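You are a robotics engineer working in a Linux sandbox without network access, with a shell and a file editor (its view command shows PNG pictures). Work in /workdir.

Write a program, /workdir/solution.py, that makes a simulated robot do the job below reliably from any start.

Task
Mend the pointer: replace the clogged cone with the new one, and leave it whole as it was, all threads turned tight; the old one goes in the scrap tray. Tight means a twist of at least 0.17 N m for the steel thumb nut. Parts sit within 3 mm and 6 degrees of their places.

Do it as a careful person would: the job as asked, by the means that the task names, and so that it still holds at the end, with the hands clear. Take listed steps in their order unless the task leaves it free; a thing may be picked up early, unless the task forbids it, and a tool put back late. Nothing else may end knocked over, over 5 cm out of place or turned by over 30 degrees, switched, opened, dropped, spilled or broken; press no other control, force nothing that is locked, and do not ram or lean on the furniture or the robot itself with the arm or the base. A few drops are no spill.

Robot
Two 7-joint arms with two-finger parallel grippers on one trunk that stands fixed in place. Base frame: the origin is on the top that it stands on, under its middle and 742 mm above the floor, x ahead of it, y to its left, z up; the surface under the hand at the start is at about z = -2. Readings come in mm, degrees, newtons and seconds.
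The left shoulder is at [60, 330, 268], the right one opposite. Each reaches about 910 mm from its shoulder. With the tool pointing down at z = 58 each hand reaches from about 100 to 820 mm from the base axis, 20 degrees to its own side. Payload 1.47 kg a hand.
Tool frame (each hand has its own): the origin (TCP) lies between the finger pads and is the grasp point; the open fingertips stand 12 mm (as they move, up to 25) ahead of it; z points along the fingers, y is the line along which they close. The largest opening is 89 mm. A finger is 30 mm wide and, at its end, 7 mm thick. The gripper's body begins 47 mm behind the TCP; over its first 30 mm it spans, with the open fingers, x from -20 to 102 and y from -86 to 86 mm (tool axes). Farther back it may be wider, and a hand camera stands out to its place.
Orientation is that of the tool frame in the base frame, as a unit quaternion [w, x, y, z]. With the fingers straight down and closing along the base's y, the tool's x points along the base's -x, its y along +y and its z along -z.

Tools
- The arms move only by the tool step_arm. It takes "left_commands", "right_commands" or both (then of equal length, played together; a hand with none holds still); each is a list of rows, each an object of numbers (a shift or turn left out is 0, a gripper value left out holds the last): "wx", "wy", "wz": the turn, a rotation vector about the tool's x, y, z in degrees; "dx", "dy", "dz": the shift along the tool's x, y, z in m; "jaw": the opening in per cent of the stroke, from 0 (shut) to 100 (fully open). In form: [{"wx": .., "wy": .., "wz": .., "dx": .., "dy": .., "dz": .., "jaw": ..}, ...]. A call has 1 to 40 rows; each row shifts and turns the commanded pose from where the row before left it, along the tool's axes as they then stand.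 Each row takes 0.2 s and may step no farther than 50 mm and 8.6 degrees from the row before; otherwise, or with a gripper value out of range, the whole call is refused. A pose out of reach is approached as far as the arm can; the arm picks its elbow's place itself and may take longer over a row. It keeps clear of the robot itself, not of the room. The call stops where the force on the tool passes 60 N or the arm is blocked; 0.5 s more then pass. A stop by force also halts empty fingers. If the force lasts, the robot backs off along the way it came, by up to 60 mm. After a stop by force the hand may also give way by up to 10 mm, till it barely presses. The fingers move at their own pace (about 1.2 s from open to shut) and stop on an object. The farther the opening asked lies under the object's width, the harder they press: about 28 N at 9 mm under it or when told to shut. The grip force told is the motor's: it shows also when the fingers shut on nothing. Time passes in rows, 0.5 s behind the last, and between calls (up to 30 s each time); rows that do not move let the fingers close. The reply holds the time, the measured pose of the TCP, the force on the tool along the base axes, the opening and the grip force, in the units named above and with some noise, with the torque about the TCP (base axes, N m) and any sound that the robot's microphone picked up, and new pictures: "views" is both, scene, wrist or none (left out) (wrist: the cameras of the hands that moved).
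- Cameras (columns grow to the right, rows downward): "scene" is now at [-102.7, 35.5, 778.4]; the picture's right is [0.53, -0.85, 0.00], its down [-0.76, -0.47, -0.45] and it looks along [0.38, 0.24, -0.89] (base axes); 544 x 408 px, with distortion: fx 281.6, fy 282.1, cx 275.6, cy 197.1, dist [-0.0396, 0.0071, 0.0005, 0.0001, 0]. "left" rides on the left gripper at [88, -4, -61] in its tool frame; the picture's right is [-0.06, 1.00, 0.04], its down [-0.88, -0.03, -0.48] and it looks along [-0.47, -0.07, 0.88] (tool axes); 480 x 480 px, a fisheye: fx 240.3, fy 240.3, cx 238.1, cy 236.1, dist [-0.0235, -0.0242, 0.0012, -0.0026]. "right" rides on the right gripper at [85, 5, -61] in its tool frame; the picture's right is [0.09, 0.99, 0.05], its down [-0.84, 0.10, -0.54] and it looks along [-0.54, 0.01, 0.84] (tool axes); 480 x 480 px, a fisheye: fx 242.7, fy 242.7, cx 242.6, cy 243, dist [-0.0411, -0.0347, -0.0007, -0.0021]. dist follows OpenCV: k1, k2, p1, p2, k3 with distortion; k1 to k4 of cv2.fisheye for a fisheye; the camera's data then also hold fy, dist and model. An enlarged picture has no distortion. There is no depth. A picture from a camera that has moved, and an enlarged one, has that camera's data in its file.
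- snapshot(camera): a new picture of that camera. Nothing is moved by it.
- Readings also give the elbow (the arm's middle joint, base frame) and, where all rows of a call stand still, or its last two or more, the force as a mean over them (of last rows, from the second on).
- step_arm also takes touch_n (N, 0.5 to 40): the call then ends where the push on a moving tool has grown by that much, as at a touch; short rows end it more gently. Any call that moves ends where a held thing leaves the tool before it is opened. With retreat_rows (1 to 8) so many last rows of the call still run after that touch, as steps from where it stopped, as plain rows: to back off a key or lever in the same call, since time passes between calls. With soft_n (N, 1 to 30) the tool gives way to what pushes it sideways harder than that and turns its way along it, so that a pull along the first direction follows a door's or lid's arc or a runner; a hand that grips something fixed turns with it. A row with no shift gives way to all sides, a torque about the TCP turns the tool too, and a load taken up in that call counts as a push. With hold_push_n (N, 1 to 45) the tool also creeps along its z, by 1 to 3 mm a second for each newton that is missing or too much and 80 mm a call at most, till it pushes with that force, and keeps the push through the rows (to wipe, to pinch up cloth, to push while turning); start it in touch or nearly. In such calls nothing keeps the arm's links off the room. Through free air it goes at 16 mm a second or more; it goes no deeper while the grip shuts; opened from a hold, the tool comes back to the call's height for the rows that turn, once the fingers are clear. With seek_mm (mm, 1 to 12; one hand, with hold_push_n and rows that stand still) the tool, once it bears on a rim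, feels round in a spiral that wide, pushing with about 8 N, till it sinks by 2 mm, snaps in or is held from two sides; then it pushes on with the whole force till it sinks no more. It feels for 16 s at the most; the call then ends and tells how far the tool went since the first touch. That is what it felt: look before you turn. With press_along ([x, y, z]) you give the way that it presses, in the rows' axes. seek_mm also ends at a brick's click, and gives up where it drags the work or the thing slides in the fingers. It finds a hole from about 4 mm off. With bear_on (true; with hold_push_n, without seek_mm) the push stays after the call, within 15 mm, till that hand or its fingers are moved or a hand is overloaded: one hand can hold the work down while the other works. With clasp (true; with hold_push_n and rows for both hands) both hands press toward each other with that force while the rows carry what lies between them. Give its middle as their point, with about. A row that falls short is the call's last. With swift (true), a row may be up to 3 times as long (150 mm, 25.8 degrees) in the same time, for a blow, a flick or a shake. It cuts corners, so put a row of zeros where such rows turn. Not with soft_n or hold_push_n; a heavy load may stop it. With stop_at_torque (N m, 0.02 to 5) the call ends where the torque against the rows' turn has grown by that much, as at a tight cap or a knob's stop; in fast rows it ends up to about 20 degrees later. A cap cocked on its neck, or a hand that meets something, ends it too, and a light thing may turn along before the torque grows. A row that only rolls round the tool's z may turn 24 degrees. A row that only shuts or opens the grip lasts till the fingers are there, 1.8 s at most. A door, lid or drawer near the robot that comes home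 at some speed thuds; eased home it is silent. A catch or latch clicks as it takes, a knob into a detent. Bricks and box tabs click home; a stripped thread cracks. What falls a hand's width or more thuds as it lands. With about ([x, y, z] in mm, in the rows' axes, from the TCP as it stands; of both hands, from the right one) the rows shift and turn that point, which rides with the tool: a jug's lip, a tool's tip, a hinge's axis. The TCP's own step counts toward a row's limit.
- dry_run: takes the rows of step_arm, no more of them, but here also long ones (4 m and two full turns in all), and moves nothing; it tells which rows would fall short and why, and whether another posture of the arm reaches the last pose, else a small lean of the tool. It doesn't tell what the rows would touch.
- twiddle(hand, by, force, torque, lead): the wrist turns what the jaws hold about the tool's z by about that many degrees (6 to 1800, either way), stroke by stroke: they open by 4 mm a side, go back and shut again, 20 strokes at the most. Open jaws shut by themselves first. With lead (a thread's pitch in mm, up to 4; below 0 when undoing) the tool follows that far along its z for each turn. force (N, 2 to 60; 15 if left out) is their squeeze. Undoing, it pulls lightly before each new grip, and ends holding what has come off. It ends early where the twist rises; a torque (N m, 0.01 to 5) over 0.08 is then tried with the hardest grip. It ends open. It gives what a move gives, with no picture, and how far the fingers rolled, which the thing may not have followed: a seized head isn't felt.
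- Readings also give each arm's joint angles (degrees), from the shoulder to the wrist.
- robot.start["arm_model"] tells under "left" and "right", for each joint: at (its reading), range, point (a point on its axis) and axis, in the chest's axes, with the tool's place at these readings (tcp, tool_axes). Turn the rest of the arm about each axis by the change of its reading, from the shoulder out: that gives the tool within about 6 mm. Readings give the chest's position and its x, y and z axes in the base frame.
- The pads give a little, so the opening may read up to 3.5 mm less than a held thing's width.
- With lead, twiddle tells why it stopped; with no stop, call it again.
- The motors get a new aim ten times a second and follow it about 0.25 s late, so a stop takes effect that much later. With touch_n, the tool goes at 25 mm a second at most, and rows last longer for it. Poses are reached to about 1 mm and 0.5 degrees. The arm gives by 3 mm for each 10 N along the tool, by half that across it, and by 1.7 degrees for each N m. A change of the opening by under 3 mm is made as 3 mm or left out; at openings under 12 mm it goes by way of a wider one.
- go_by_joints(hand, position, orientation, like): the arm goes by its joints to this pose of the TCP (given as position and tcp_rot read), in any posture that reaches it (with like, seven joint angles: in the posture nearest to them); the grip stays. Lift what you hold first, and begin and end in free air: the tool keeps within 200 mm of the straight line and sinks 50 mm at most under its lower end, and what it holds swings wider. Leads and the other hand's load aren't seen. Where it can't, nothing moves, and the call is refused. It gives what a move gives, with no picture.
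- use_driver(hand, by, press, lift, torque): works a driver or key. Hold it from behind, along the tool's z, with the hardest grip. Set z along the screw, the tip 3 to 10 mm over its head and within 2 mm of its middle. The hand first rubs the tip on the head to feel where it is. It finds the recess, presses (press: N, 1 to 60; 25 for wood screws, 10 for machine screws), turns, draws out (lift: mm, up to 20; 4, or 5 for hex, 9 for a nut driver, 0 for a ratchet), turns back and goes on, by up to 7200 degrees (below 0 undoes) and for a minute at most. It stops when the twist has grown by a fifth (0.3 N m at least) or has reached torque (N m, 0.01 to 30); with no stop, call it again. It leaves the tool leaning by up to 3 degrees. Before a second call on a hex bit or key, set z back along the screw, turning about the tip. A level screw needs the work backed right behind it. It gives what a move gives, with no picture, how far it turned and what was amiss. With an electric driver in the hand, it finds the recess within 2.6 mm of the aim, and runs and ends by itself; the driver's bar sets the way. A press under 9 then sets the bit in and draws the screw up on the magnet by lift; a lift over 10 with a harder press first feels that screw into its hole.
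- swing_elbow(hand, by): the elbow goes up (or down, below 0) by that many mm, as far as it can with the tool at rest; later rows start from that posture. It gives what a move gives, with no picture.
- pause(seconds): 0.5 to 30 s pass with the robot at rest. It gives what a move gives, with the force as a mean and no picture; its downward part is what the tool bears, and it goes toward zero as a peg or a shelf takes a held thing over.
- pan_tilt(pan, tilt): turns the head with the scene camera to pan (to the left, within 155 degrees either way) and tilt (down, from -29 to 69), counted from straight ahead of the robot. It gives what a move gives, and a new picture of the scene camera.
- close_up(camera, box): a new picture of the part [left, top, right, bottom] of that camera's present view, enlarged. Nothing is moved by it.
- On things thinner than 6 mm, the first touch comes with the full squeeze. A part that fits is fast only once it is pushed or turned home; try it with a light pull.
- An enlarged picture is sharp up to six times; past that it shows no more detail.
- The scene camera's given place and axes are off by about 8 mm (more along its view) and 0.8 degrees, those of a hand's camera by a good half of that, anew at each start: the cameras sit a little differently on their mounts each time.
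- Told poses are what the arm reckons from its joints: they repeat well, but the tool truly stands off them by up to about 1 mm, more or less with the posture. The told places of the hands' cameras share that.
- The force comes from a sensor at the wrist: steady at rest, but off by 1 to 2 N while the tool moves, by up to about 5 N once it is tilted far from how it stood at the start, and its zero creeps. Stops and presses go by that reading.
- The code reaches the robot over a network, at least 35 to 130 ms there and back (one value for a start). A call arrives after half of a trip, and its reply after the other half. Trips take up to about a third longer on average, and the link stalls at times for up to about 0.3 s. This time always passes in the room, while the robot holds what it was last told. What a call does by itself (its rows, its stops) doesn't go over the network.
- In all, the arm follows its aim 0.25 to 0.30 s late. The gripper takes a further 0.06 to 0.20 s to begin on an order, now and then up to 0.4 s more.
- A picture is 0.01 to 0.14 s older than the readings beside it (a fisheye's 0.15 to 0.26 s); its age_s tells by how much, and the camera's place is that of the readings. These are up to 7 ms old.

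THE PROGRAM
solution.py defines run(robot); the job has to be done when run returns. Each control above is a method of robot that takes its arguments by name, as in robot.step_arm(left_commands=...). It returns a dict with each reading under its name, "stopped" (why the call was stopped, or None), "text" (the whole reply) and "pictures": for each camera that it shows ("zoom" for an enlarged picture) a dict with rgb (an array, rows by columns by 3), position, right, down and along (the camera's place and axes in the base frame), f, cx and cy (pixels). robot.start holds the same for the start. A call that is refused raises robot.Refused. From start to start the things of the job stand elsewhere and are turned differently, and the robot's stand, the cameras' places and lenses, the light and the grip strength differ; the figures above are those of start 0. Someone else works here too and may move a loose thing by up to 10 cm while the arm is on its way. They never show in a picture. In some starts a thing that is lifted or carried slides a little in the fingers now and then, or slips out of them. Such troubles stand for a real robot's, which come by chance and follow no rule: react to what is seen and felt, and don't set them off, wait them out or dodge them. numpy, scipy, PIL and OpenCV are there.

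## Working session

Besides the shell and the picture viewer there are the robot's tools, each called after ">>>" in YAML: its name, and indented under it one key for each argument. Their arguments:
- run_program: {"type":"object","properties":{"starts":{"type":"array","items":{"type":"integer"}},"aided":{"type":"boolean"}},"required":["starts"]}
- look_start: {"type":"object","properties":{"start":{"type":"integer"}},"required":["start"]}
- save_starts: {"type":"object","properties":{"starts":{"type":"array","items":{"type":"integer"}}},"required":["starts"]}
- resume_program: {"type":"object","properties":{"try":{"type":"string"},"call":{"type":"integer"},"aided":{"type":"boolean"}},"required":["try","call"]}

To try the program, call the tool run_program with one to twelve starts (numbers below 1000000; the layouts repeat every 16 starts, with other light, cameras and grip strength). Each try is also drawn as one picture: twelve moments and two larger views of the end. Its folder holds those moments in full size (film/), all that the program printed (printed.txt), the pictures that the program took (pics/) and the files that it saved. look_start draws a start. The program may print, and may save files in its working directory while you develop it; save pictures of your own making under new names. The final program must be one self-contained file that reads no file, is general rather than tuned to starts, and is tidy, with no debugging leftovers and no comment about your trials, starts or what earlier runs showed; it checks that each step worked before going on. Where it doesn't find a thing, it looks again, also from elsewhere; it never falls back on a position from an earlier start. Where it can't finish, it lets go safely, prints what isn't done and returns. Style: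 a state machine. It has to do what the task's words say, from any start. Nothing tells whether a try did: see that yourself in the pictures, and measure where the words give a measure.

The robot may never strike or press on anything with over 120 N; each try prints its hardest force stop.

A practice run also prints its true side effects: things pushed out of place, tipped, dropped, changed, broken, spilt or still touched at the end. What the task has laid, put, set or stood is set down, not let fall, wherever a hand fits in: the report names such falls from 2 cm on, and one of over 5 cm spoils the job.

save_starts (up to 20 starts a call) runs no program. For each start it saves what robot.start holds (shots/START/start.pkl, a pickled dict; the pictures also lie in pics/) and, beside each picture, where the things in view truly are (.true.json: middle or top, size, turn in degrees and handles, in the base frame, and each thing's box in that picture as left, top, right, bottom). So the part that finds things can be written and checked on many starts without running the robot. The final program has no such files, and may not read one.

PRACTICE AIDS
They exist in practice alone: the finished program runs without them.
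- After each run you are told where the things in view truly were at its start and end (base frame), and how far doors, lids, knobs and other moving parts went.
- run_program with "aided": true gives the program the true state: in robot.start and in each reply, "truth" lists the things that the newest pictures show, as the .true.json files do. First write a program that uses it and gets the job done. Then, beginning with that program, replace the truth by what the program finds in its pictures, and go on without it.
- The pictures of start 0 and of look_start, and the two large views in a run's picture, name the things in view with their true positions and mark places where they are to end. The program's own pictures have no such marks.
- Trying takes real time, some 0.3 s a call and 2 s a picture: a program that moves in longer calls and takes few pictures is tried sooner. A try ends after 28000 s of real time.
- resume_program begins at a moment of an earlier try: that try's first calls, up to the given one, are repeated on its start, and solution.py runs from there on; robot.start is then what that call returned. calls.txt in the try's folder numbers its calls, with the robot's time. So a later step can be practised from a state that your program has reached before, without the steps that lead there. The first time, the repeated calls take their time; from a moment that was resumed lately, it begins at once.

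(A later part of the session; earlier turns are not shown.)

```bash
cd /workdir; d=$(ls -d runs/* | tail -1); cat $d/printed.txt | sed 's/F=.*stop= //; s/; short by [^;]*//; s/no clear posture reaches the last pose from here//; s/the arm would meet/meets/; s/it does with.*//' | cut -c1-170 | head -84
```

```text
[move [235.   633.11 330.  ]] t=2.4 p=[233.9 633.4 329.4] yaw=-30.0 []
    J [-50.9, -25.4, -7.4, 124.5, -3.1, 80.7, 92.9] [5.1, 272.9, 555.1] [340.0, -90.0]
[move [235.   633.11 300.  ]] t=3.5 p=[234.8 632.9 299.4] yaw=-30.0 []
[-138.46   12.44   88.43  112.02  166.59  -68.19  -75.  ]
[gbj] t=8.9 p=[224.9 616.1 250.5] yaw=-30.0 []
    J [-138.4, 14.5, 90.3, 112.1, 164.1, -68.8, -72.3] [40.1, 417.9, 551.9] [340.0, -90.0]
[move [175.   529.19 180.  ]] t=10.7 p=[175.5 528.9 179.8] yaw=-30.0 []
    J [-161.9, 34.2, 123.7, 142.2, 148.4, -62.3, -47.1] [-60.1, 415.0, 527.1] [160.0, -50.0]
  z 180 dy -90 r_fail 200 meets the robot's body; )
  z 180 dy -120 r_fail 200 meets the robot's body; )
  z 180 dy -150 r_fail 190 meets the robot's body; )
  z 180 dy -180 r_fail 195 meets the robot's body; )
  z 180 dy -60 r_fail 175 meets the robot's body; )
  z 180 dy -30 r_fail 225 meets the robot's body; )
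[move [175.   529.19 100.  ]] t=12.6 p=[175.8 528.9  99.4] yaw=-30.0 []
    J [-148.8, 32.9, 107.4, 149.6, 137.9, -50.0, -38.1] [-38.9, 448.1, 523.1] [170.0, -250.0]
  z 100 dy -90 r_fail 165 meets the robot's body; )
  z 100 dy -120 r_fail 165 meets the robot's body; )
  z 100 dy -150 r_fail 160 meets the robot's body; )
  z 100 dy -180 r_fail 175 meets the robot's body; ; 
  z 100 dy -60 r_fail 165 meets the robot's body; )
  z 100 dy -30 r_fail 160 meets the robot's body; )
[move [175.   529.19  40.  ]] t=14.6 p=[176.  528.5  39.7] yaw=-30.0 []
    J [-133.1, 26.4, 88.1, 152.4, 132.6, -36.7, -34.1] [8.1, 462.0, 529.8] [170.0, -260.0]
  z 40 dy -90 r_fail 160 meets the robot's body; )
  z 40 dy -120 r_fail 160 meets the robot's body; )
  z 40 dy -150 r_fail 160 meets the robot's body; )
  z 40 dy -180 r_fail 160 meets the robot's body; )
  z 40 dy -60 r_fail 160 meets the robot's body; )
  z 40 dy -30 r_fail 165 meets the robot's body; )
[move [140.   468.56 100.  ]] t=16.8 p=[148.2 480.1  87. ] yaw=-30.0 ["left hand out of reach, approached as far as the arm can: row 4 (row 4: meets the robot's body
    J [-162.2, 34.6, 122.4, 161.4, 139.2, -46.8, -34.0] [-62.9, 415.9, 524.9] [0.0, -90.0]
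[move [140.   468.56 180.  ]] t=18.1 p=[147.2 480.5 134.7] yaw=-30.0 ["left hand out of reach, approached as far as the arm can: row 2 (row 2: meets the robot's body
    J [-175.3, 35.0, 134.9, 156.4, 150.1, -53.8, -46.0] [-73.9, 378.1, 529.1] [0.0, 0.0]
[move [140.   468.56  60.  ]] t=19.5 p=[148.3 480.7  43.8] yaw=-30.0 ["left hand out of reach, approached as far as the arm can: row 4 (row 4: meets the robot's body
    J [-160.9, 16.5, 113.6, 160.7, 148.9, -29.8, -48.8] [15.8, 396.0, 555.0] [0.0, -70.0]
[move [140.   468.56 100.  ]] t=21.8 p=[147.7 480.8  83.9] yaw=-90.2 []
    J [-162.1, 34.1, 121.9, 161.6, 138.8, -46.0, -94.0] [-60.9, 416.1, 526.0] [0.0, -130.0]
[move [140.   468.56 100.  ]] t=24.6 p=[148.  480.9  83.5] yaw=-10.1 []
    J [-162.0, 34.1, 121.9, 161.8, 138.6, -45.9, -13.6] [-60.9, 416.1, 526.0] [0.0, -50.0]
[move [124.   440.85 100.  ]] t=26.3 p=[143.5 473.5  83.4] yaw=-25.0 ["left hand out of reach, approached as far as the arm can: row 3 (row 3: meets the robot's body
    J [-172.5, 28.1, 129.1, 161.7, 147.0, -41.7, -39.0] [-42.1, 385.1, 542.0] [0.0, -60.0]
[move [124.   440.85 180.  ]] t=27.2 p=[144.1 474.2  95.8] yaw=-25.0 ["left hand out of reach, approached as far as the arm can: row 1 (row 1: meets the robot's body
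    J [-173.2, 30.7, 131.0, 160.9, 147.3, -45.1, -38.6] [-54.0, 383.0, 538.2] [0.0, -70.0]
[move [124.   440.85  50.  ]] t=28.2 p=[143.8 473.3  50.3] yaw=-25.0 ["left hand out of reach, approached as far as the arm can: row 2 (row 2: meets the robot's body
    J [-170.9, 17.0, 123.6, 162.0, 151.7, -30.7, -46.3] [10.0, 382.0, 556.9] [0.0, -60.0]
[move [225.   615.79 250.  ]] t=30.9 p=[ 90.9 669.3 250.2] yaw=15.2 []
    J [-156.0, 36.5, 100.0, 112.4, 143.5, -77.6, -29.5] [-71.9, 445.0, 509.3] [160.0, -240.0]
[  18.42   12.38  -88.42  112.02 -166.65  -68.17 -105.  ]
[gbj] t=38.6 p=[225.  615.5 250.3] yaw=-30.1 []
    J [18.2, 10.9, -87.0, 111.9, -168.3, -68.0, -103.3] [132.0, 361.9, 555.0] [160.0, -240.0]
[move [175.   529.19 180.  ]] t=40.2 p=[174.7 528.9 179.2] yaw=-30.1 []
    J [53.3, 26.1, -129.2, 141.2, -156.3, -58.2, -122.0] [152.1, 274.9, 546.1] [70.0, -340.0]
  z 180 dy -90 r_fail 155 meets the robot's body; )
  z 180 dy -120 r_fail 120 meets the robot's body; )
  z 180 dy -150 r_fail 130 meets the robot's body; )
  z 180 dy -180 r_fail 230 joint 5, 7 at its end (1 is at the shoulder); )
  z 180 dy -60 r_fail 130 meets the robot's body; )
  z 180 dy -30 r_fail 145 meets the robot's body; )
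[move [175.   529.19 100.  ]] t=42.2 p=[174.9 528.6  99.6] yaw=-30.1 []
    J [42.9, 15.1, -112.4, 146.6, -158.5, -41.3, -116.8] [135.0, 326.9, 556.1] [70.0, -350.0]
  z 100 dy -90 r_fail 150 meets the robot's body; )
  z 100 dy -120 r_fail 125 meets the robot's body; )
  z 100 dy -150 r_fail 115 meets the robot's body; )
  z 100 dy -180 r_fail 230 joint 5, 7 at its end (1 is at the shoulder); ; 
  z 100 dy -60 r_fail 135 meets the robot's body; )
  z 100 dy -30 r_fail 145 meets the robot's body; )
[move [175.   529.19  40.  ]] t=44.3 p=[174.3 528.6  38.9] yaw=-29.8 []
    J [7.0, 15.7, -77.5, 149.7, -149.0, -30.7, -127.1] [156.0, 370.0, 547.0] [70.0, -350.0]
  z 40 dy -90 r_fail 150 meets the robot's body; )
  z 40 dy -120 r_fail 125 meets the robot's body; )
  z 40 dy -150 r_fail 120 meets the robot's body; )
  z 40 dy -180 r_fail 230 joint 5, 7 at its end (1 is at the shoulder); )
  z 40 dy -60 r_fail 140 meets the robot's body; )
  z 40 dy -30 r_fail 140 meets the robot's body; )
[move [140.   468.56 100.  ]] t=46.6 p=[140.  467.9  99.3] yaw=-29.7 []
    J [56.7, 31.5, -134.4, 161.8, -148.8, -45.9, -134.8] [158.0, 249.0, 537.1] [70.0, -60.0]
[move [140.   468.56 180.  ]] t=48.1 p=[140.3 468.  179.6] yaw=-29.7 []
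    J [51.2, 46.6, -139.8, 155.1, -149.6, -67.0, -141.3] [203.0, 207.0, 498.0] [70.0, -50.0]
[move [140.   468.56  60.  ]] t=49.6 p=[140.1 468.2  59.5] yaw=-29.7 []
    J [43.8, 28.2, -121.8, 164.9, -139.8, -38.3, -144.7] [173.1, 283.0, 539.0] [70.0, -60.0]
[move [140.   468.56 100.  ]] t=51.8 p=[140.3 468.3  99.2] yaw=-89.8 []
    J [78.3, 22.5, -148.5, 159.8, -162.1, -41.1, -175.8] [100.9, 266.0, 556.0] [10.0, -120.0]
[move [140.   468.56 100.  ]] t=54.7 p=[140.3 468.2  99.3] yaw=-9.8 []
```

```bash
cd /workdir && ls && ls dev runs shots && cat dev/lib0.py
```

```text
dev
mont.py
pics
runs
shots
solution.py
start0
dev:
e1.py
lib0.py

runs:
002_start0
003_start0
004_start0
006_start0
007_start0
008_start0
009_start0
010_start0
011_start0
012_start0
013_start0

shots:
0
1
10
11
12
13
14
15
16
2
21
27
3
37
4
43
5
53
6
7
8
9
import numpy as np, cv2, json
from scipy.spatial.transform import Rotation as Rot
np.set_printoptions(precision=2,suppress=True,linewidth=200)
def qR(q): return Rot.from_quat([q[1],q[2],q[3],q[0]]).as_matrix()
def down(yaw):
    c,s=np.cos(np.radians(yaw)),np.sin(np.radians(yaw))
    return np.array([[-c,-s,0],[-s,c,0],[0,0,-1.]])
def tip(w): return 12+np.sqrt(55**2-(35.465-(88.8-w)/2)**2)-42.04
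class H:
    def __init__(s,robot,side,shared):
        s.r=robot; s.side=side; s.sh=shared; s.cp=None
    @property
    def last(s): return s.sh['last']
    def g(s,k): return s.last[s.side+'_'+k]
    @property
    def p(s): return np.array(s.g('position'))
    @property
    def R(s): return qR(s.g('tcp_rot'))
    @property
    def yaw(s): R=s.R; return np.degrees(np.arctan2(-R[1,0],-R[0,0]))
    def upd(s,r,tag=''):
        s.sh['last']={**s.sh['last'],**r}
        extra=[l for l in r['text'].split('\n') if not l.startswith(('left_','right_','t:','chest','head','left joints','right joints','stopped in'))]
        print(f"[{tag}] t={r.get('t')} p={s.p} yaw={s.yaw:.1f} F={s.g('contact_force')} T={s.g('torque')} w={s.g('width')} g={s.g('grasp_force')} stop={(r['stopped'] or '')[:90]}",extra)
        return r
    def rows(s,p,R,step=30,ang=8,jaw=None):
        if s.cp is None: s.cp,s.cR=s.p,s.R
        p0,R0=s.cp,s.cR
        rv=Rot.from_matrix(R0.T@R).as_rotvec(degrees=True)
        d=np.array(p,float)-p0
        n=int(max(1,np.ceil(np.linalg.norm(d)/step),np.ceil(np.linalg.norm(rv)/ang)))
        out=[]
        for i in range(n):
            Ri=R0@Rot.from_rotvec(rv*i/n,degrees=True).as_matrix()
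            t=Ri.T@d/n/1000
            row=dict(dx=t[0],dy=t[1],dz=t[2],wx=rv[0]/n,wy=rv[1]/n,wz=rv[2]/n)
            if jaw is not None: row['jaw']=jaw/0.89 if jaw<89 else 100
            out.append({k:float(v) for k,v in row.items()})
        return out
    def step(s,rows,tag='step',**kw):
        if s.cp is None: s.cp,s.cR=s.p,s.R
        r=s.upd(s.r.step_arm(**{s.side+'_commands':rows},**kw),tag)
        for w in rows:
            s.cp=s.cp+s.cR@np.array([w.get(k,0) for k in('dx','dy','dz')])*1000
            s.cR=s.cR@Rot.from_rotvec([w.get(k,0) for k in('wx','wy','wz')],degrees=True).as_matrix()
        if r['stopped'] or 'hold_push_n' in kw or 'soft_n' in kw: s.cp,s.cR=s.p,s.R
        return r
    def move(s,p,yaw=None,step=30,jaw=None,tag='move',**kw):
        R=down(s.yaw if yaw is None else yaw) if not isinstance(yaw,np.ndarray) else yaw
        rows=s.rows(p,R,step,jaw=jaw)
        for i in range(0,len(rows),40):
            r=s.step(rows[i:i+40],tag+' '+str(np.array(p,float)),**kw)
            if r['stopped']: break
        return r
    def jaw(s,w,**kw): return s.step([{'jaw':min(100,w/0.89)},{},{}],'jaw',**kw)
    def zoom(s,P,half=40,cam=None):
        cam=cam or s.side
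        if cam=='scene' or cam not in s.sh:
            r=s.r.snapshot(camera=cam); pic=r['pictures'][cam]
            s.sh[cam]={**pic,'position':s.R.T@(pic['position']-s.p),**{k:s.R.T@pic[k] for k in('right','down','along')}}
        else:
            m=s.sh[cam]; pic={**m,'position':s.R@m['position']+s.p,**{k:s.R@m[k] for k in('right','down','along')}}
        u=project(pic,np.array(P,float))
        r2=s.r.close_up(camera=cam,box=[int(u[0]-half),int(u[1]-half),int(u[0]+half),int(u[1]+half)])
        return r2
def project(pic,P):
    d=np.asarray(P,float)-pic['position']
    x,y,z=d@pic['right'],d@pic['down'],d@pic['along']
    m=pic.get('model')
    if m=='fisheye':
        r=np.hypot(x,y)+1e-12; th=np.arctan2(r,z); k=pic['dist']
        td=th*(1+k[0]*th**2+k[1]*th**4+k[2]*th**6+k[3]*th**8)
        a,b=x/r*td,y/r*td
    else:
        a,b=x/z,y/z
        if m=='radial':
            k=pic['dist']; r2=a*a+b*b; g=1+k[0]*r2+k[1]*r2**2+k[4]*r2**3
            a,b=a*g+2*k[2]*a*b+k[3]*(r2+2*a*a),b*g+k[2]*(r2+2*b*b)+2*k[3]*a*b
    return np.stack([pic['f']*a+pic['cx'],pic.get('fy',pic['f'])*b+pic['cy']],-1)
def truth(r,show=True):
    T=r.get('truth'); out={}
    if isinstance(T,dict): T=T.get('things',T)
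    for t in T or []:
        if 'centre' in t and not t['name'].startswith(('tone','leaf')):
            out[t['name']]=t
    if show:
        for t in out.values(): print('    TRUE',t['name'],t['centre'],t['size'],t['yaw'],t['tilt'],t['foot_top_z'],{k:v for k,v in t.items() if k not in('name','centre','size','yaw','tilt','foot_top_z','box')})
    return out
def side_R(az,el):
    """tool pointing along azimuth az, dipping by el, camera up"""
    a,e=np.radians(az),np.radians(el)
    z=np.array([np.cos(a)*np.cos(e),np.sin(a)*np.cos(e),-np.sin(e)])
    x=np.array([np.cos(a)*np.sin(e),np.sin(a)*np.sin(e),np.cos(e)])
    return np.stack([x,np.cross(z,x),z],1)
def Rq(R):
    q=Rot.from_matrix(R).as_quat(); return [float(q[3]),float(q[0]),float(q[1]),float(q[2])]
class Kin:
    def __init__(s,start,side):
        m=start['arm_model'][side]; c=np.array(start['chest position'])
        s.at=np.array(m['at']); s.lo,s.hi=np.array(m['range']).T
        s.pt=np.array(m['point'])+c; s.ax=np.array(m['axis']); s.ax/=np.linalg.norm(s.ax,axis=1)[:,None]
        s.tcp=np.array(m['tcp'])+c; s.R0=np.array(m['tool_axes']).T
    def fk(s,q):
        R=np.eye(3); t=np.zeros(3); P=[];A=[]
        Rs=Rot.from_rotvec(s.ax*np.radians(np.array(q)-s.at)[:,None]).as_matrix()
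        for i in range(7):
            P.append(R@s.pt[i]+t);A.append(R@s.ax[i])
            t=t+R@(s.pt[i]-Rs[i]@s.pt[i]); R=R@Rs[i]
        return R@s.tcp+t,R@s.R0,np.array(P),np.array(A)
    def ik(s,p,R,q,it=60):
        q=np.array(q,float)
        for _ in range(it):
            pp,RR,P,A=s.fk(q)
            e=np.r_[(p-pp)/300,Rot.from_matrix(R@RR.T).as_rotvec()]
            if np.linalg.norm(e)<1e-3: return q
            J=np.vstack([np.cross(A,pp-P).T/300,A.T])
            dq=np.degrees(J.T@np.linalg.solve(J@J.T+1e-3*np.eye(6),e))
            q=np.clip(q+dq*min(1,25/np.abs(dq).max()),s.lo+2,s.hi-2)
        return None
def lean_R(az,el):
    """tool pointing along azimuth az, dipping by el, camera to its left"""
    a,e=np.radians(az),np.radians(el)
    z=np.array([np.cos(a)*np.cos(e),np.sin(a)*np.cos(e),-np.sin(e)])
    x=np.array([-np.sin(a),np.cos(a),0])
    return np.stack([x,np.cross(z,x),z],1)

def tr(r,*names):
    T=truth(r,False)
    print('    TRUE',[(n,t['centre'],t['yaw'],t['tilt'],t['foot_top_z']) for n,t in T.items() if any(k in n for k in names)])
    return T
def fine(h,p,yaw,**kw):
    h.move(p,yaw,**kw)
    for i in range(3):
        if np.linalg.norm(h.p-p)<0.35: break
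        h.move(h.p+0.8*(np.array(p)-h.p),yaw,tag='fine')
def Rz(a): c,s=np.cos(a),np.sin(a); return np.array([[c,-s,0],[s,c,0],[0,0,1.]])
def Ry(a): c,s=np.cos(a),np.sin(a); return np.array([[c,0,s],[0,1.,0],[-s,0,c]])
def wrap(a): return (a+180)%360-180
def family(K,p,R,step=5):
    tcp,R0,P,A=K.fk(np.zeros(7)); s=np.sign(A[0][2]); S=P[0]; up=P[3]-S; fo=P[4]-P[3]; ha=tcp-P[4]; out=[]
    for q7 in np.radians(np.arange(-175,176,step)):
        R6=R@R0.T@Rz(-s*q7); d=p-R6@ha-S
        c=(d@d-up@up-fo@fo)/2/np.linalg.norm(up)/np.linalg.norm(fo)
        if abs(c)>1: continue
        q4=np.arccos(c)+np.arctan2(up[0],up[2])-np.arctan2(fo[0],fo[2])
        d4=Ry(-q4)@up+fo; d6=R6.T@d; n=np.hypot(d6[0],d6[2])
        if abs(d4[2])>n: continue
        for sg in (1,-1):
            q6=-np.arctan2(d6[0],d6[2])+sg*np.arccos(d4[2]/n)
            R5=R6@Ry(-q6); d5=R5.T@d*np.sign(d4[0]); q5=-s*np.arctan2(d5[1],d5[0])
            a,b,c=Rot.from_matrix(R5@Rz(-s*q5)@Ry(-q4)).as_euler('ZYZ')
            for a,b,c in ((a,b,c),(a+np.pi,-b,c+np.pi)):
                q=wrap(np.degrees([s*a,b,s*c,0,q5,q6,q7])); q[3]=np.degrees(q4)
                if (q>=K.lo).all() and (q<=K.hi).all(): out.append(q)
    return np.array(out)
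```

```bash
cd /workdir && cat dev/e1.py; cat mont.py; ls shots/0 shots/0/pics; cat shots/0/pics/000_scene.true.json | head -150
```

```text
def run(robot):
    sh={'last':robot.start}; L=H(robot,'left',sh); R=H(robot,'right',sh)
    K=Kin(robot.start,'left')
    az=60; u=np.array([np.cos(np.radians(az)),np.sin(np.radians(az)),0]); B=np.array([60,330,0.])
    def P(r,z): return B+u*r+[0,0,z]
    def J(): print('    J',L.g('joint angles'),L.g('elbow'),L.last.get("left joints allow a turn about the tool's z of"))
    def probe(r0):
        for z in (180,100,40):
            L.move(P(r0,z),az-90); J()
            for dy in (-90,-120,-150,-180,-60,-30):
                rot=[{'wz':-(dy+90)/5}]*5
                Rn=down(az+dy); t=Rn.T@(-u*0.005)
                d=robot.dry_run(left_commands=rot+[dict(dx=t[0],dy=t[1])]*30)
                txt=d['text']; import re
                m=re.search(r'\(row (\d+): (.*)',txt)
                print('  z',z,'dy',dy,'r_fail',r0-5*(int(m.group(1))-5) if m else None,m.group(2)[:150] if m else txt)
    L.move(P(350,330),az-90); J()
    L.move(P(350,300),az-90)
    for sg in (1,-1):
        Q=family(K,P(330,250),down(az-90)); q=Q[np.argmin(np.abs(Q[:,4]-sg*165)+0.1*np.abs(Q[:,2]))]; print(q)
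        try: L.upd(robot.go_by_joints(hand='left',position=list(P(330,250)),orientation=Rq(down(az-90)),like=[float(v) for v in q]),'gbj'); L.cp=None; J()
        except robot.Refused as e: print('refused',e); continue
        probe(230)
        L.move(P(160,100),az-90); J(); L.move(P(160,180),az-90); J(); L.move(P(160,60),az-90); J()
        L.move(P(160,100),az-150); J(); L.move(P(160,100),az-70); J();
        L.move(P(128,100),az-130); J(); L.move(P(128,180),az-130); J(); L.move(P(128,50),az-130); J()
        L.move(P(330,250),az-90); J()
import sys,cv2,numpy as np
def mont(files,out,cols=3,h=None):
    ims=[cv2.imread(f) if isinstance(f,str) else f for f in files]
    if h: ims=[cv2.resize(i,(int(i.shape[1]*h/i.shape[0]),h),interpolation=cv2.INTER_AREA if i.shape[0]>h else cv2.INTER_CUBIC) for i in ims]
    H=max(i.shape[0] for i in ims);W=max(i.shape[1] for i in ims)
    rows=(len(ims)+cols-1)//cols
    M=np.zeros((rows*H,cols*W,3),np.uint8)
    for k,i in enumerate(ims):
        i=i.copy()
        if isinstance(files[k],str): cv2.putText(i,'/'.join([files[k].split('/')[-3][:18] if files[k].count('/')>1 else '',files[k].split('/')[-1][:-4]]),(3,14),0,0.45,(0,255,255),1)
        M[k//cols*H:k//cols*H+i.shape[0],k%cols*W:k%cols*W+i.shape[1]]=i
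    cv2.imwrite(out,M)
if __name__=='__main__':
    mont(sys.argv[4:],sys.argv[1],int(sys.argv[2]),int(sys.argv[3]) or None)
shots/0:
pics
start.pkl

shots/0/pics:
000_left.json
000_left.png
000_left.true.json
000_right.json
000_right.png
000_right.true.json
000_scene.json
000_scene.png
000_scene.true.json
{"time_s": 0.0, "things": [{"name": "new cone", "centre": [395.0, 312.0, 13.0], "size": [36.0, 36.0, 31.0], "yaw": -89.0, "tilt": 0, "foot_top_z": [-2.0, 29.0], "box": [278, 142, 289, 156]}, {"name": "pointer hood", "centre": [286.0, 278.0, 64.0], "size": [54.0, 54.0, 90.0], "yaw": -79.0, "tilt": 0, "foot_top_z": [19.0, 109.0], "box": [266, 156, 284, 184]}, {"name": "scrap tray", "top": [244.0, 101.0, 2.0], "size": [109.0, 85.0], "yaw": -144.0}, {"name": "leaflet", "centre": [533.0, 368.0, 122.0], "size": [392.0, 180.0, 247.0], "yaw": -96.0, "tilt": 0, "foot_top_z": [-2.0, 245.0], "box": [232, 28, 363, 162]}, {"name": "tone block", "centre": [346.0, -69.0, 8.0], "size": [40.0, 42.0, 20.0], "yaw": -69.0, "tilt": 0, "foot_top_z": [-2.0, 18.0], "box": [376, 207, 392, 225]}, {"name": "tone block", "centre": [387.0, -159.0, 8.0], "size": [40.0, 42.0, 20.0], "yaw": 0.0, "tilt": 0, "foot_top_z": [-2.0, 18.0], "box": [407, 211, 427, 231]}, {"name": "scrap tray", "centre": [244.0, 101.0, 11.0], "size": [117.0, 92.0, 27.0], "yaw": -144.0, "tilt": 0, "foot_top_z": [-2.0, 25.0], "box": [301, 195, 337, 236]}, {"name": "tone block", "centre": [202.0, -23.0, 8.0], "size": [40.0, 42.0, 20.0], "yaw": -79.0, "tilt": 0, "foot_top_z": [-2.0, 18.0], "box": [340, 239, 359, 259]}, {"name": "tone block", "centre": [368.0, -241.0, 8.0], "size": [33.0, 42.0, 20.0], "yaw": 175.0, "tilt": 0, "foot_top_z": [-2.0, 18.0], "box": [432, 230, 452, 249]}, {"name": "pointer base", "centre": [286.0, 278.0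, 41.0], "size": [96.0, 96.0, 87.0], "yaw": -79.0, "tilt": 0, "foot_top_z": [-2.0, 85.0], "box": [260, 168, 290, 193]}, {"name": "tone scale frame", "centre": [218.0, -230.0, 5.0], "size": [259.0, 76.0, 14.0], "yaw": -96.0, "tilt": 0, "foot_top_z": [-2.0, 12.0], "box": [372, 244, 473, 328]}]}
```

```bash
cd /workdir && python3 mont.py /tmp/m.png 4 0 $(for i in 0 1 2 3 4 5 6 7 8 9 10 11 12 13 14 15; do echo shots/$i/pics/000_scene.png; done) && ls runs/010_start0/pics runs/011_start0/pics runs/008_start0/pics runs/009_start0/pics runs/004_start0/pics| head -200
```

```text
runs/004_start0/pics:
000_left.json
000_left.png
000_right.json
000_right.png
000_scene.json
000_scene.png
003_left.json
003_left.png
004_zoom.json
004_zoom.png
005_left.json
005_left.png
006_zoom.json
006_zoom.png
007_left.json
007_left.png
008_zoom.json
008_zoom.png
009_left.json
009_left.png
010_zoom.json
010_zoom.png
012_left.json
012_left.png
013_zoom.json
013_zoom.png
018_left.json
018_left.png
019_left.json
019_left.png
020_left.json
020_left.png
021_left.json
021_left.png
023_left.json
023_left.png
024_left.json
024_left.png
025_left.json
025_left.png
027_left.json
027_left.png
028_left.json
028_left.png
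029_left.json
029_left.png
032_left.json
032_left.png
033_left.json
033_left.png
034_left.json
034_left.png
035_left.json
035_left.png

runs/008_start0/pics:
034_zoom.json
034_zoom.png
043_left.json
043_left.png
044_zoom.json
044_zoom.png
046_left.json
046_left.png
047_zoom.json
047_zoom.png
048_left.json
048_left.png
049_zoom.json
049_zoom.png
052_left.json
052_left.png
053_zoom.json
053_zoom.png
055_right.json
055_right.png
056_zoom.json
056_zoom.png
057_left.json
057_left.png
058_left.json
058_left.png
060_left.json
060_left.png
061_left.json
061_left.png
062_left.json
062_left.png
064_left.json
064_left.png
065_left.json
065_left.png
066_left.json
066_left.png
069_right.json
069_right.png
070_zoom.json
070_zoom.png

runs/009_start0/pics:
072_zoom.json
072_zoom.png
078_right.json
078_right.png
079_zoom.json
079_zoom.png
082_right.json
082_right.png
083_zoom.json
083_zoom.png
085_left.json
085_left.png
086_zoom.json
086_zoom.png
092_left.json
092_left.png
093_zoom.json
093_zoom.png
097_left.json
097_left.png
098_zoom.json
098_zoom.png
105_left.json
105_left.png
106_zoom.json
106_zoom.png
113_left.json
113_left.png
114_zoom.json
114_zoom.png
117_left.json
117_left.png
118_zoom.json
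118_zoom.png
126_left.json
126_left.png
127_zoom.json
127_zoom.png
133_left.json
133_left.png
134_zoom.json
134_zoom.png
136_left.json
136_left.png
137_zoom.json
137_zoom.png

runs/010_start0/pics:
140_zoom.json
140_zoom.png
144_left.json
144_left.png
145_zoom.json
145_zoom.png
150_zoom.json
150_zoom.png
157_zoom.json
157_zoom.png
158_left.json
158_left.png
161_zoom.json
161_zoom.png
166_zoom.json
166_zoom.png
174_zoom.json
174_zoom.png
175_left.json
175_left.png
182_zoom.json
182_zoom.png
185_left.json
185_left.png
187_left.json
187_left.png
189_left.json
189_left.png
192_left.json
192_left.png
194_left.json
194_left.png
196_left.json
196_left.png
199_left.json
199_left.png
201_left.json
201_left.png
203_left.json
203_left.png
206_left.json
206_left.png
208_left.json
208_left.png
210_left.json
210_left.png
213_left.json
213_left.png
215_left.json
215_left.png
217_left.json
```

View /tmp/m.png

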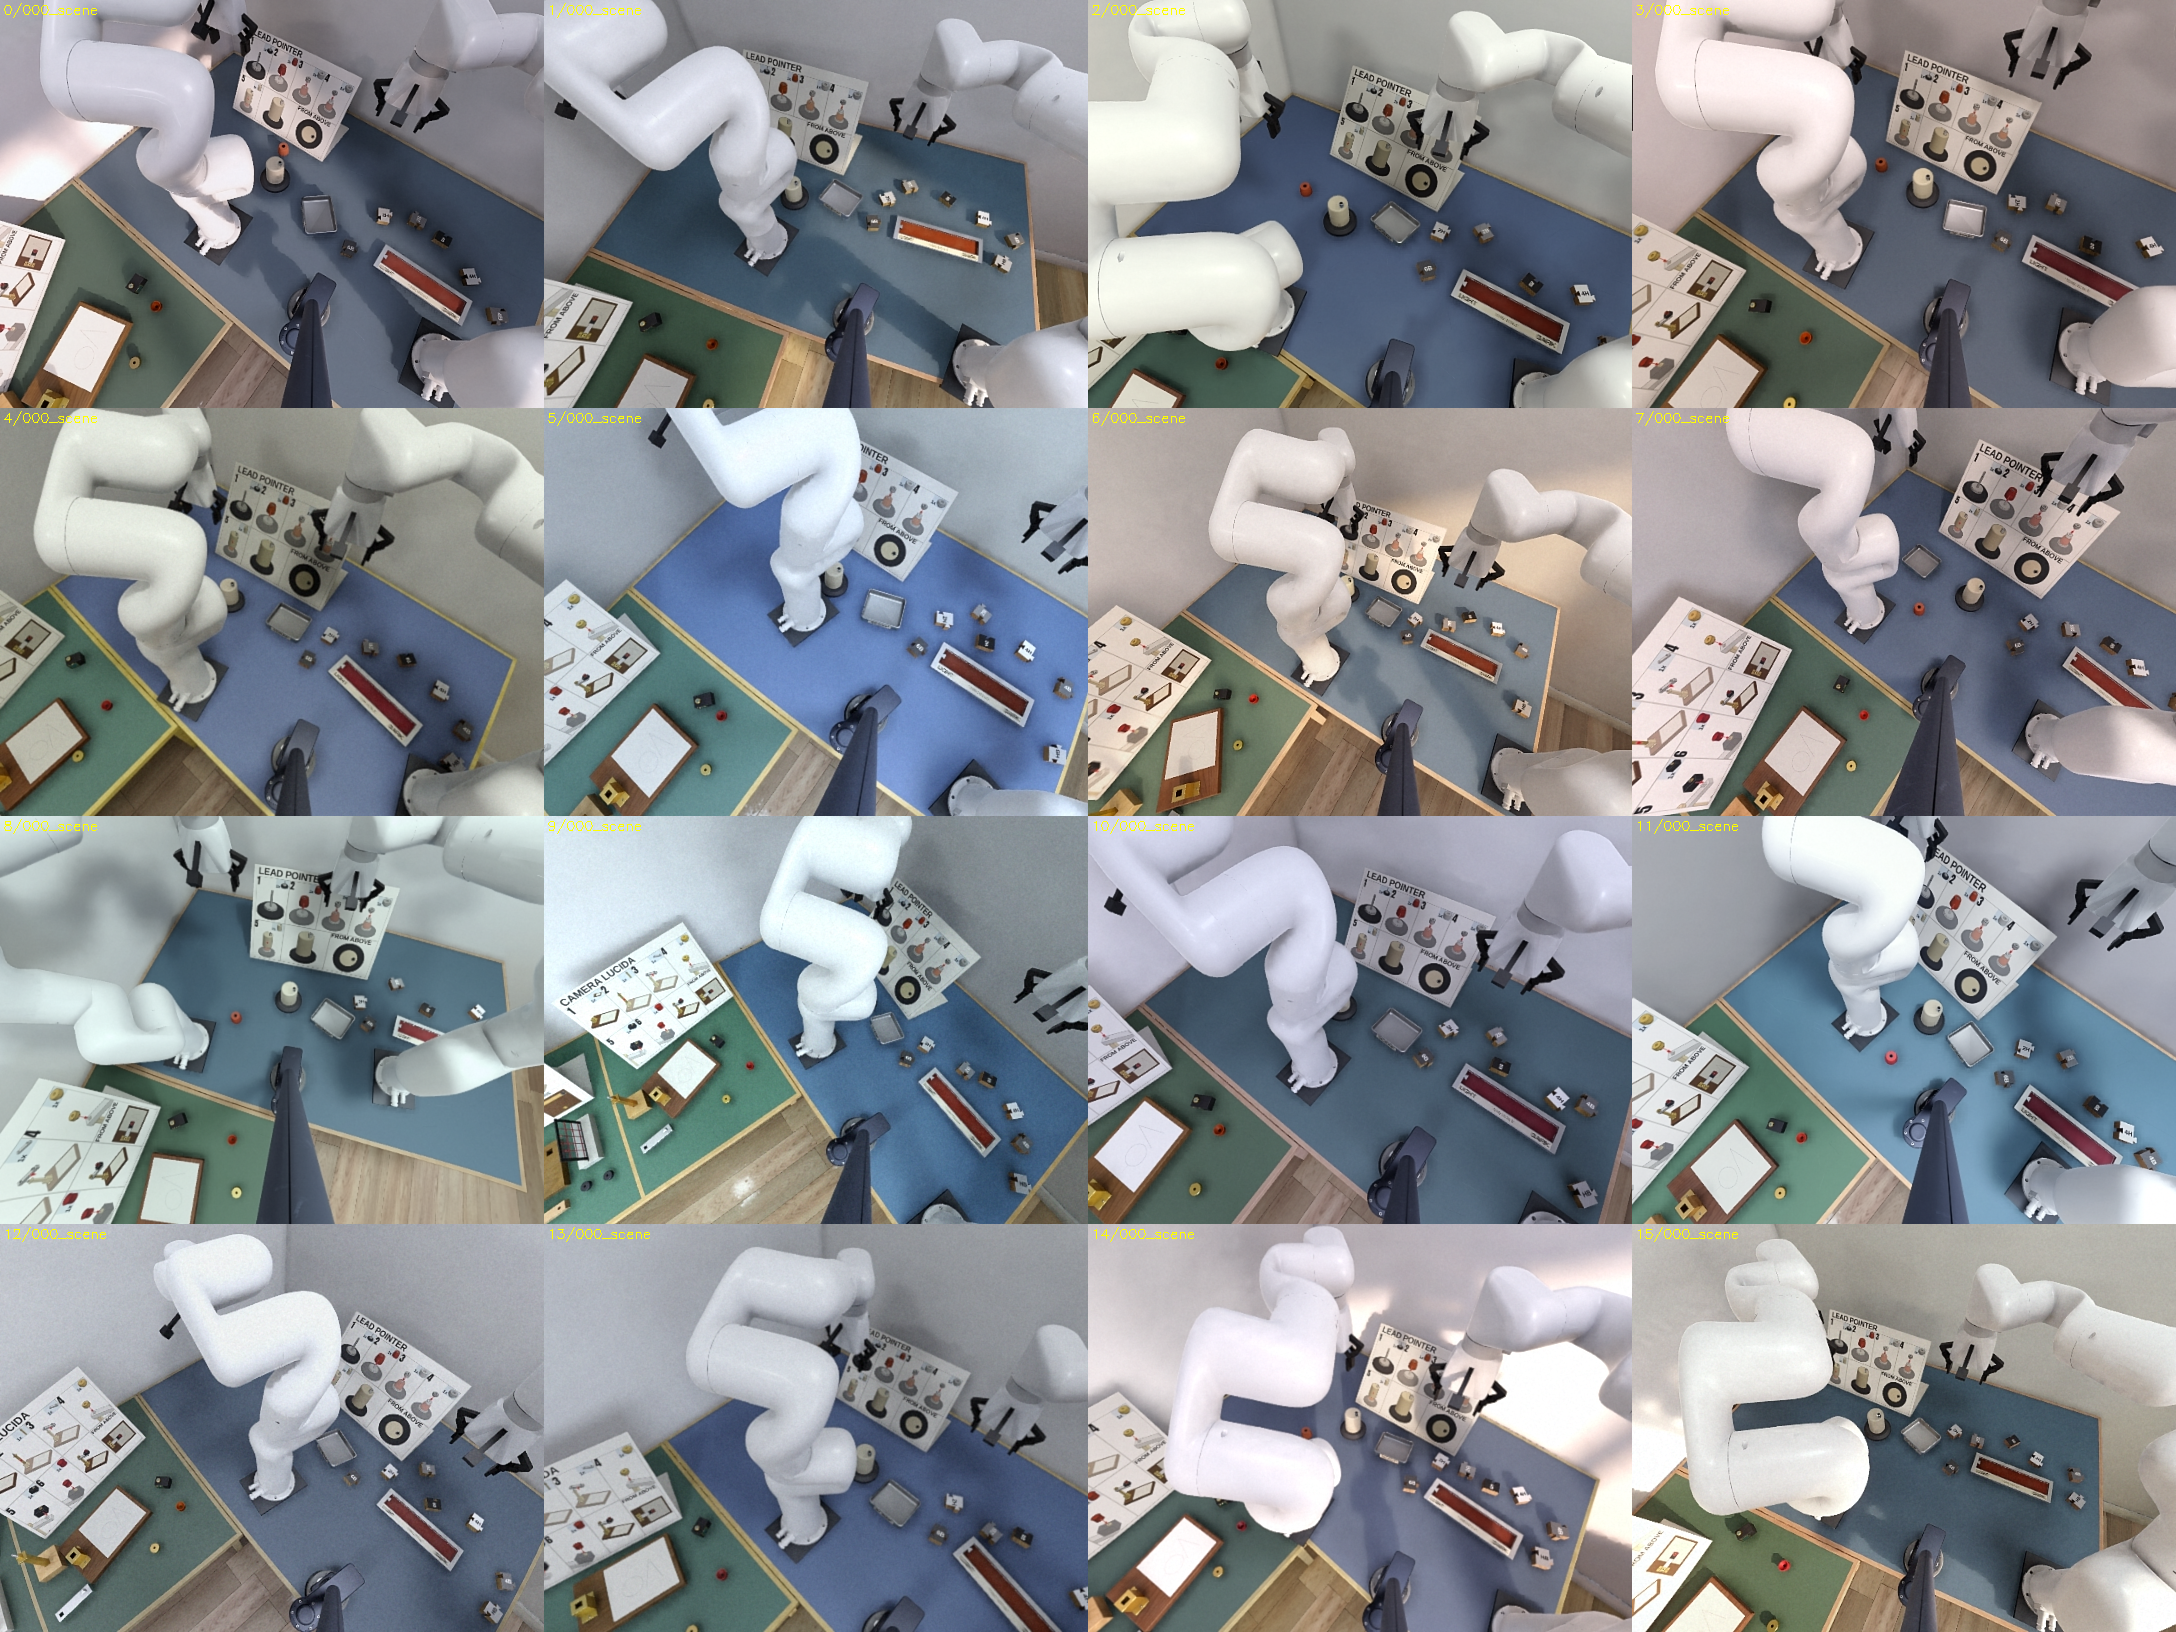

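```bash
cd /workdir && python3 mont.py /tmp/m.png 4 400 runs/004_start0/pics/003_left.png runs/004_start0/pics/004_zoom.png runs/004_start0/pics/008_zoom.png runs/004_start0/pics/013_zoom.png runs/008_start0/pics/044_zoom.png runs/008_start0/pics/049_zoom.png runs/008_start0/pics/053_zoom.png runs/008_start0/pics/056_zoom.png runs/009_start0/pics/079_zoom.png runs/009_start0/pics/086_zoom.png runs/009_start0/pics/098_zoom.png runs/009_start0/pics/114_zoom.png runs/009_start0/pics/127_zoom.png runs/009_start0/pics/134_zoom.png runs/009_start0/pics/137_zoom.png runs/010_start0/pics/145_zoom.png
```

```text
(no output)
```

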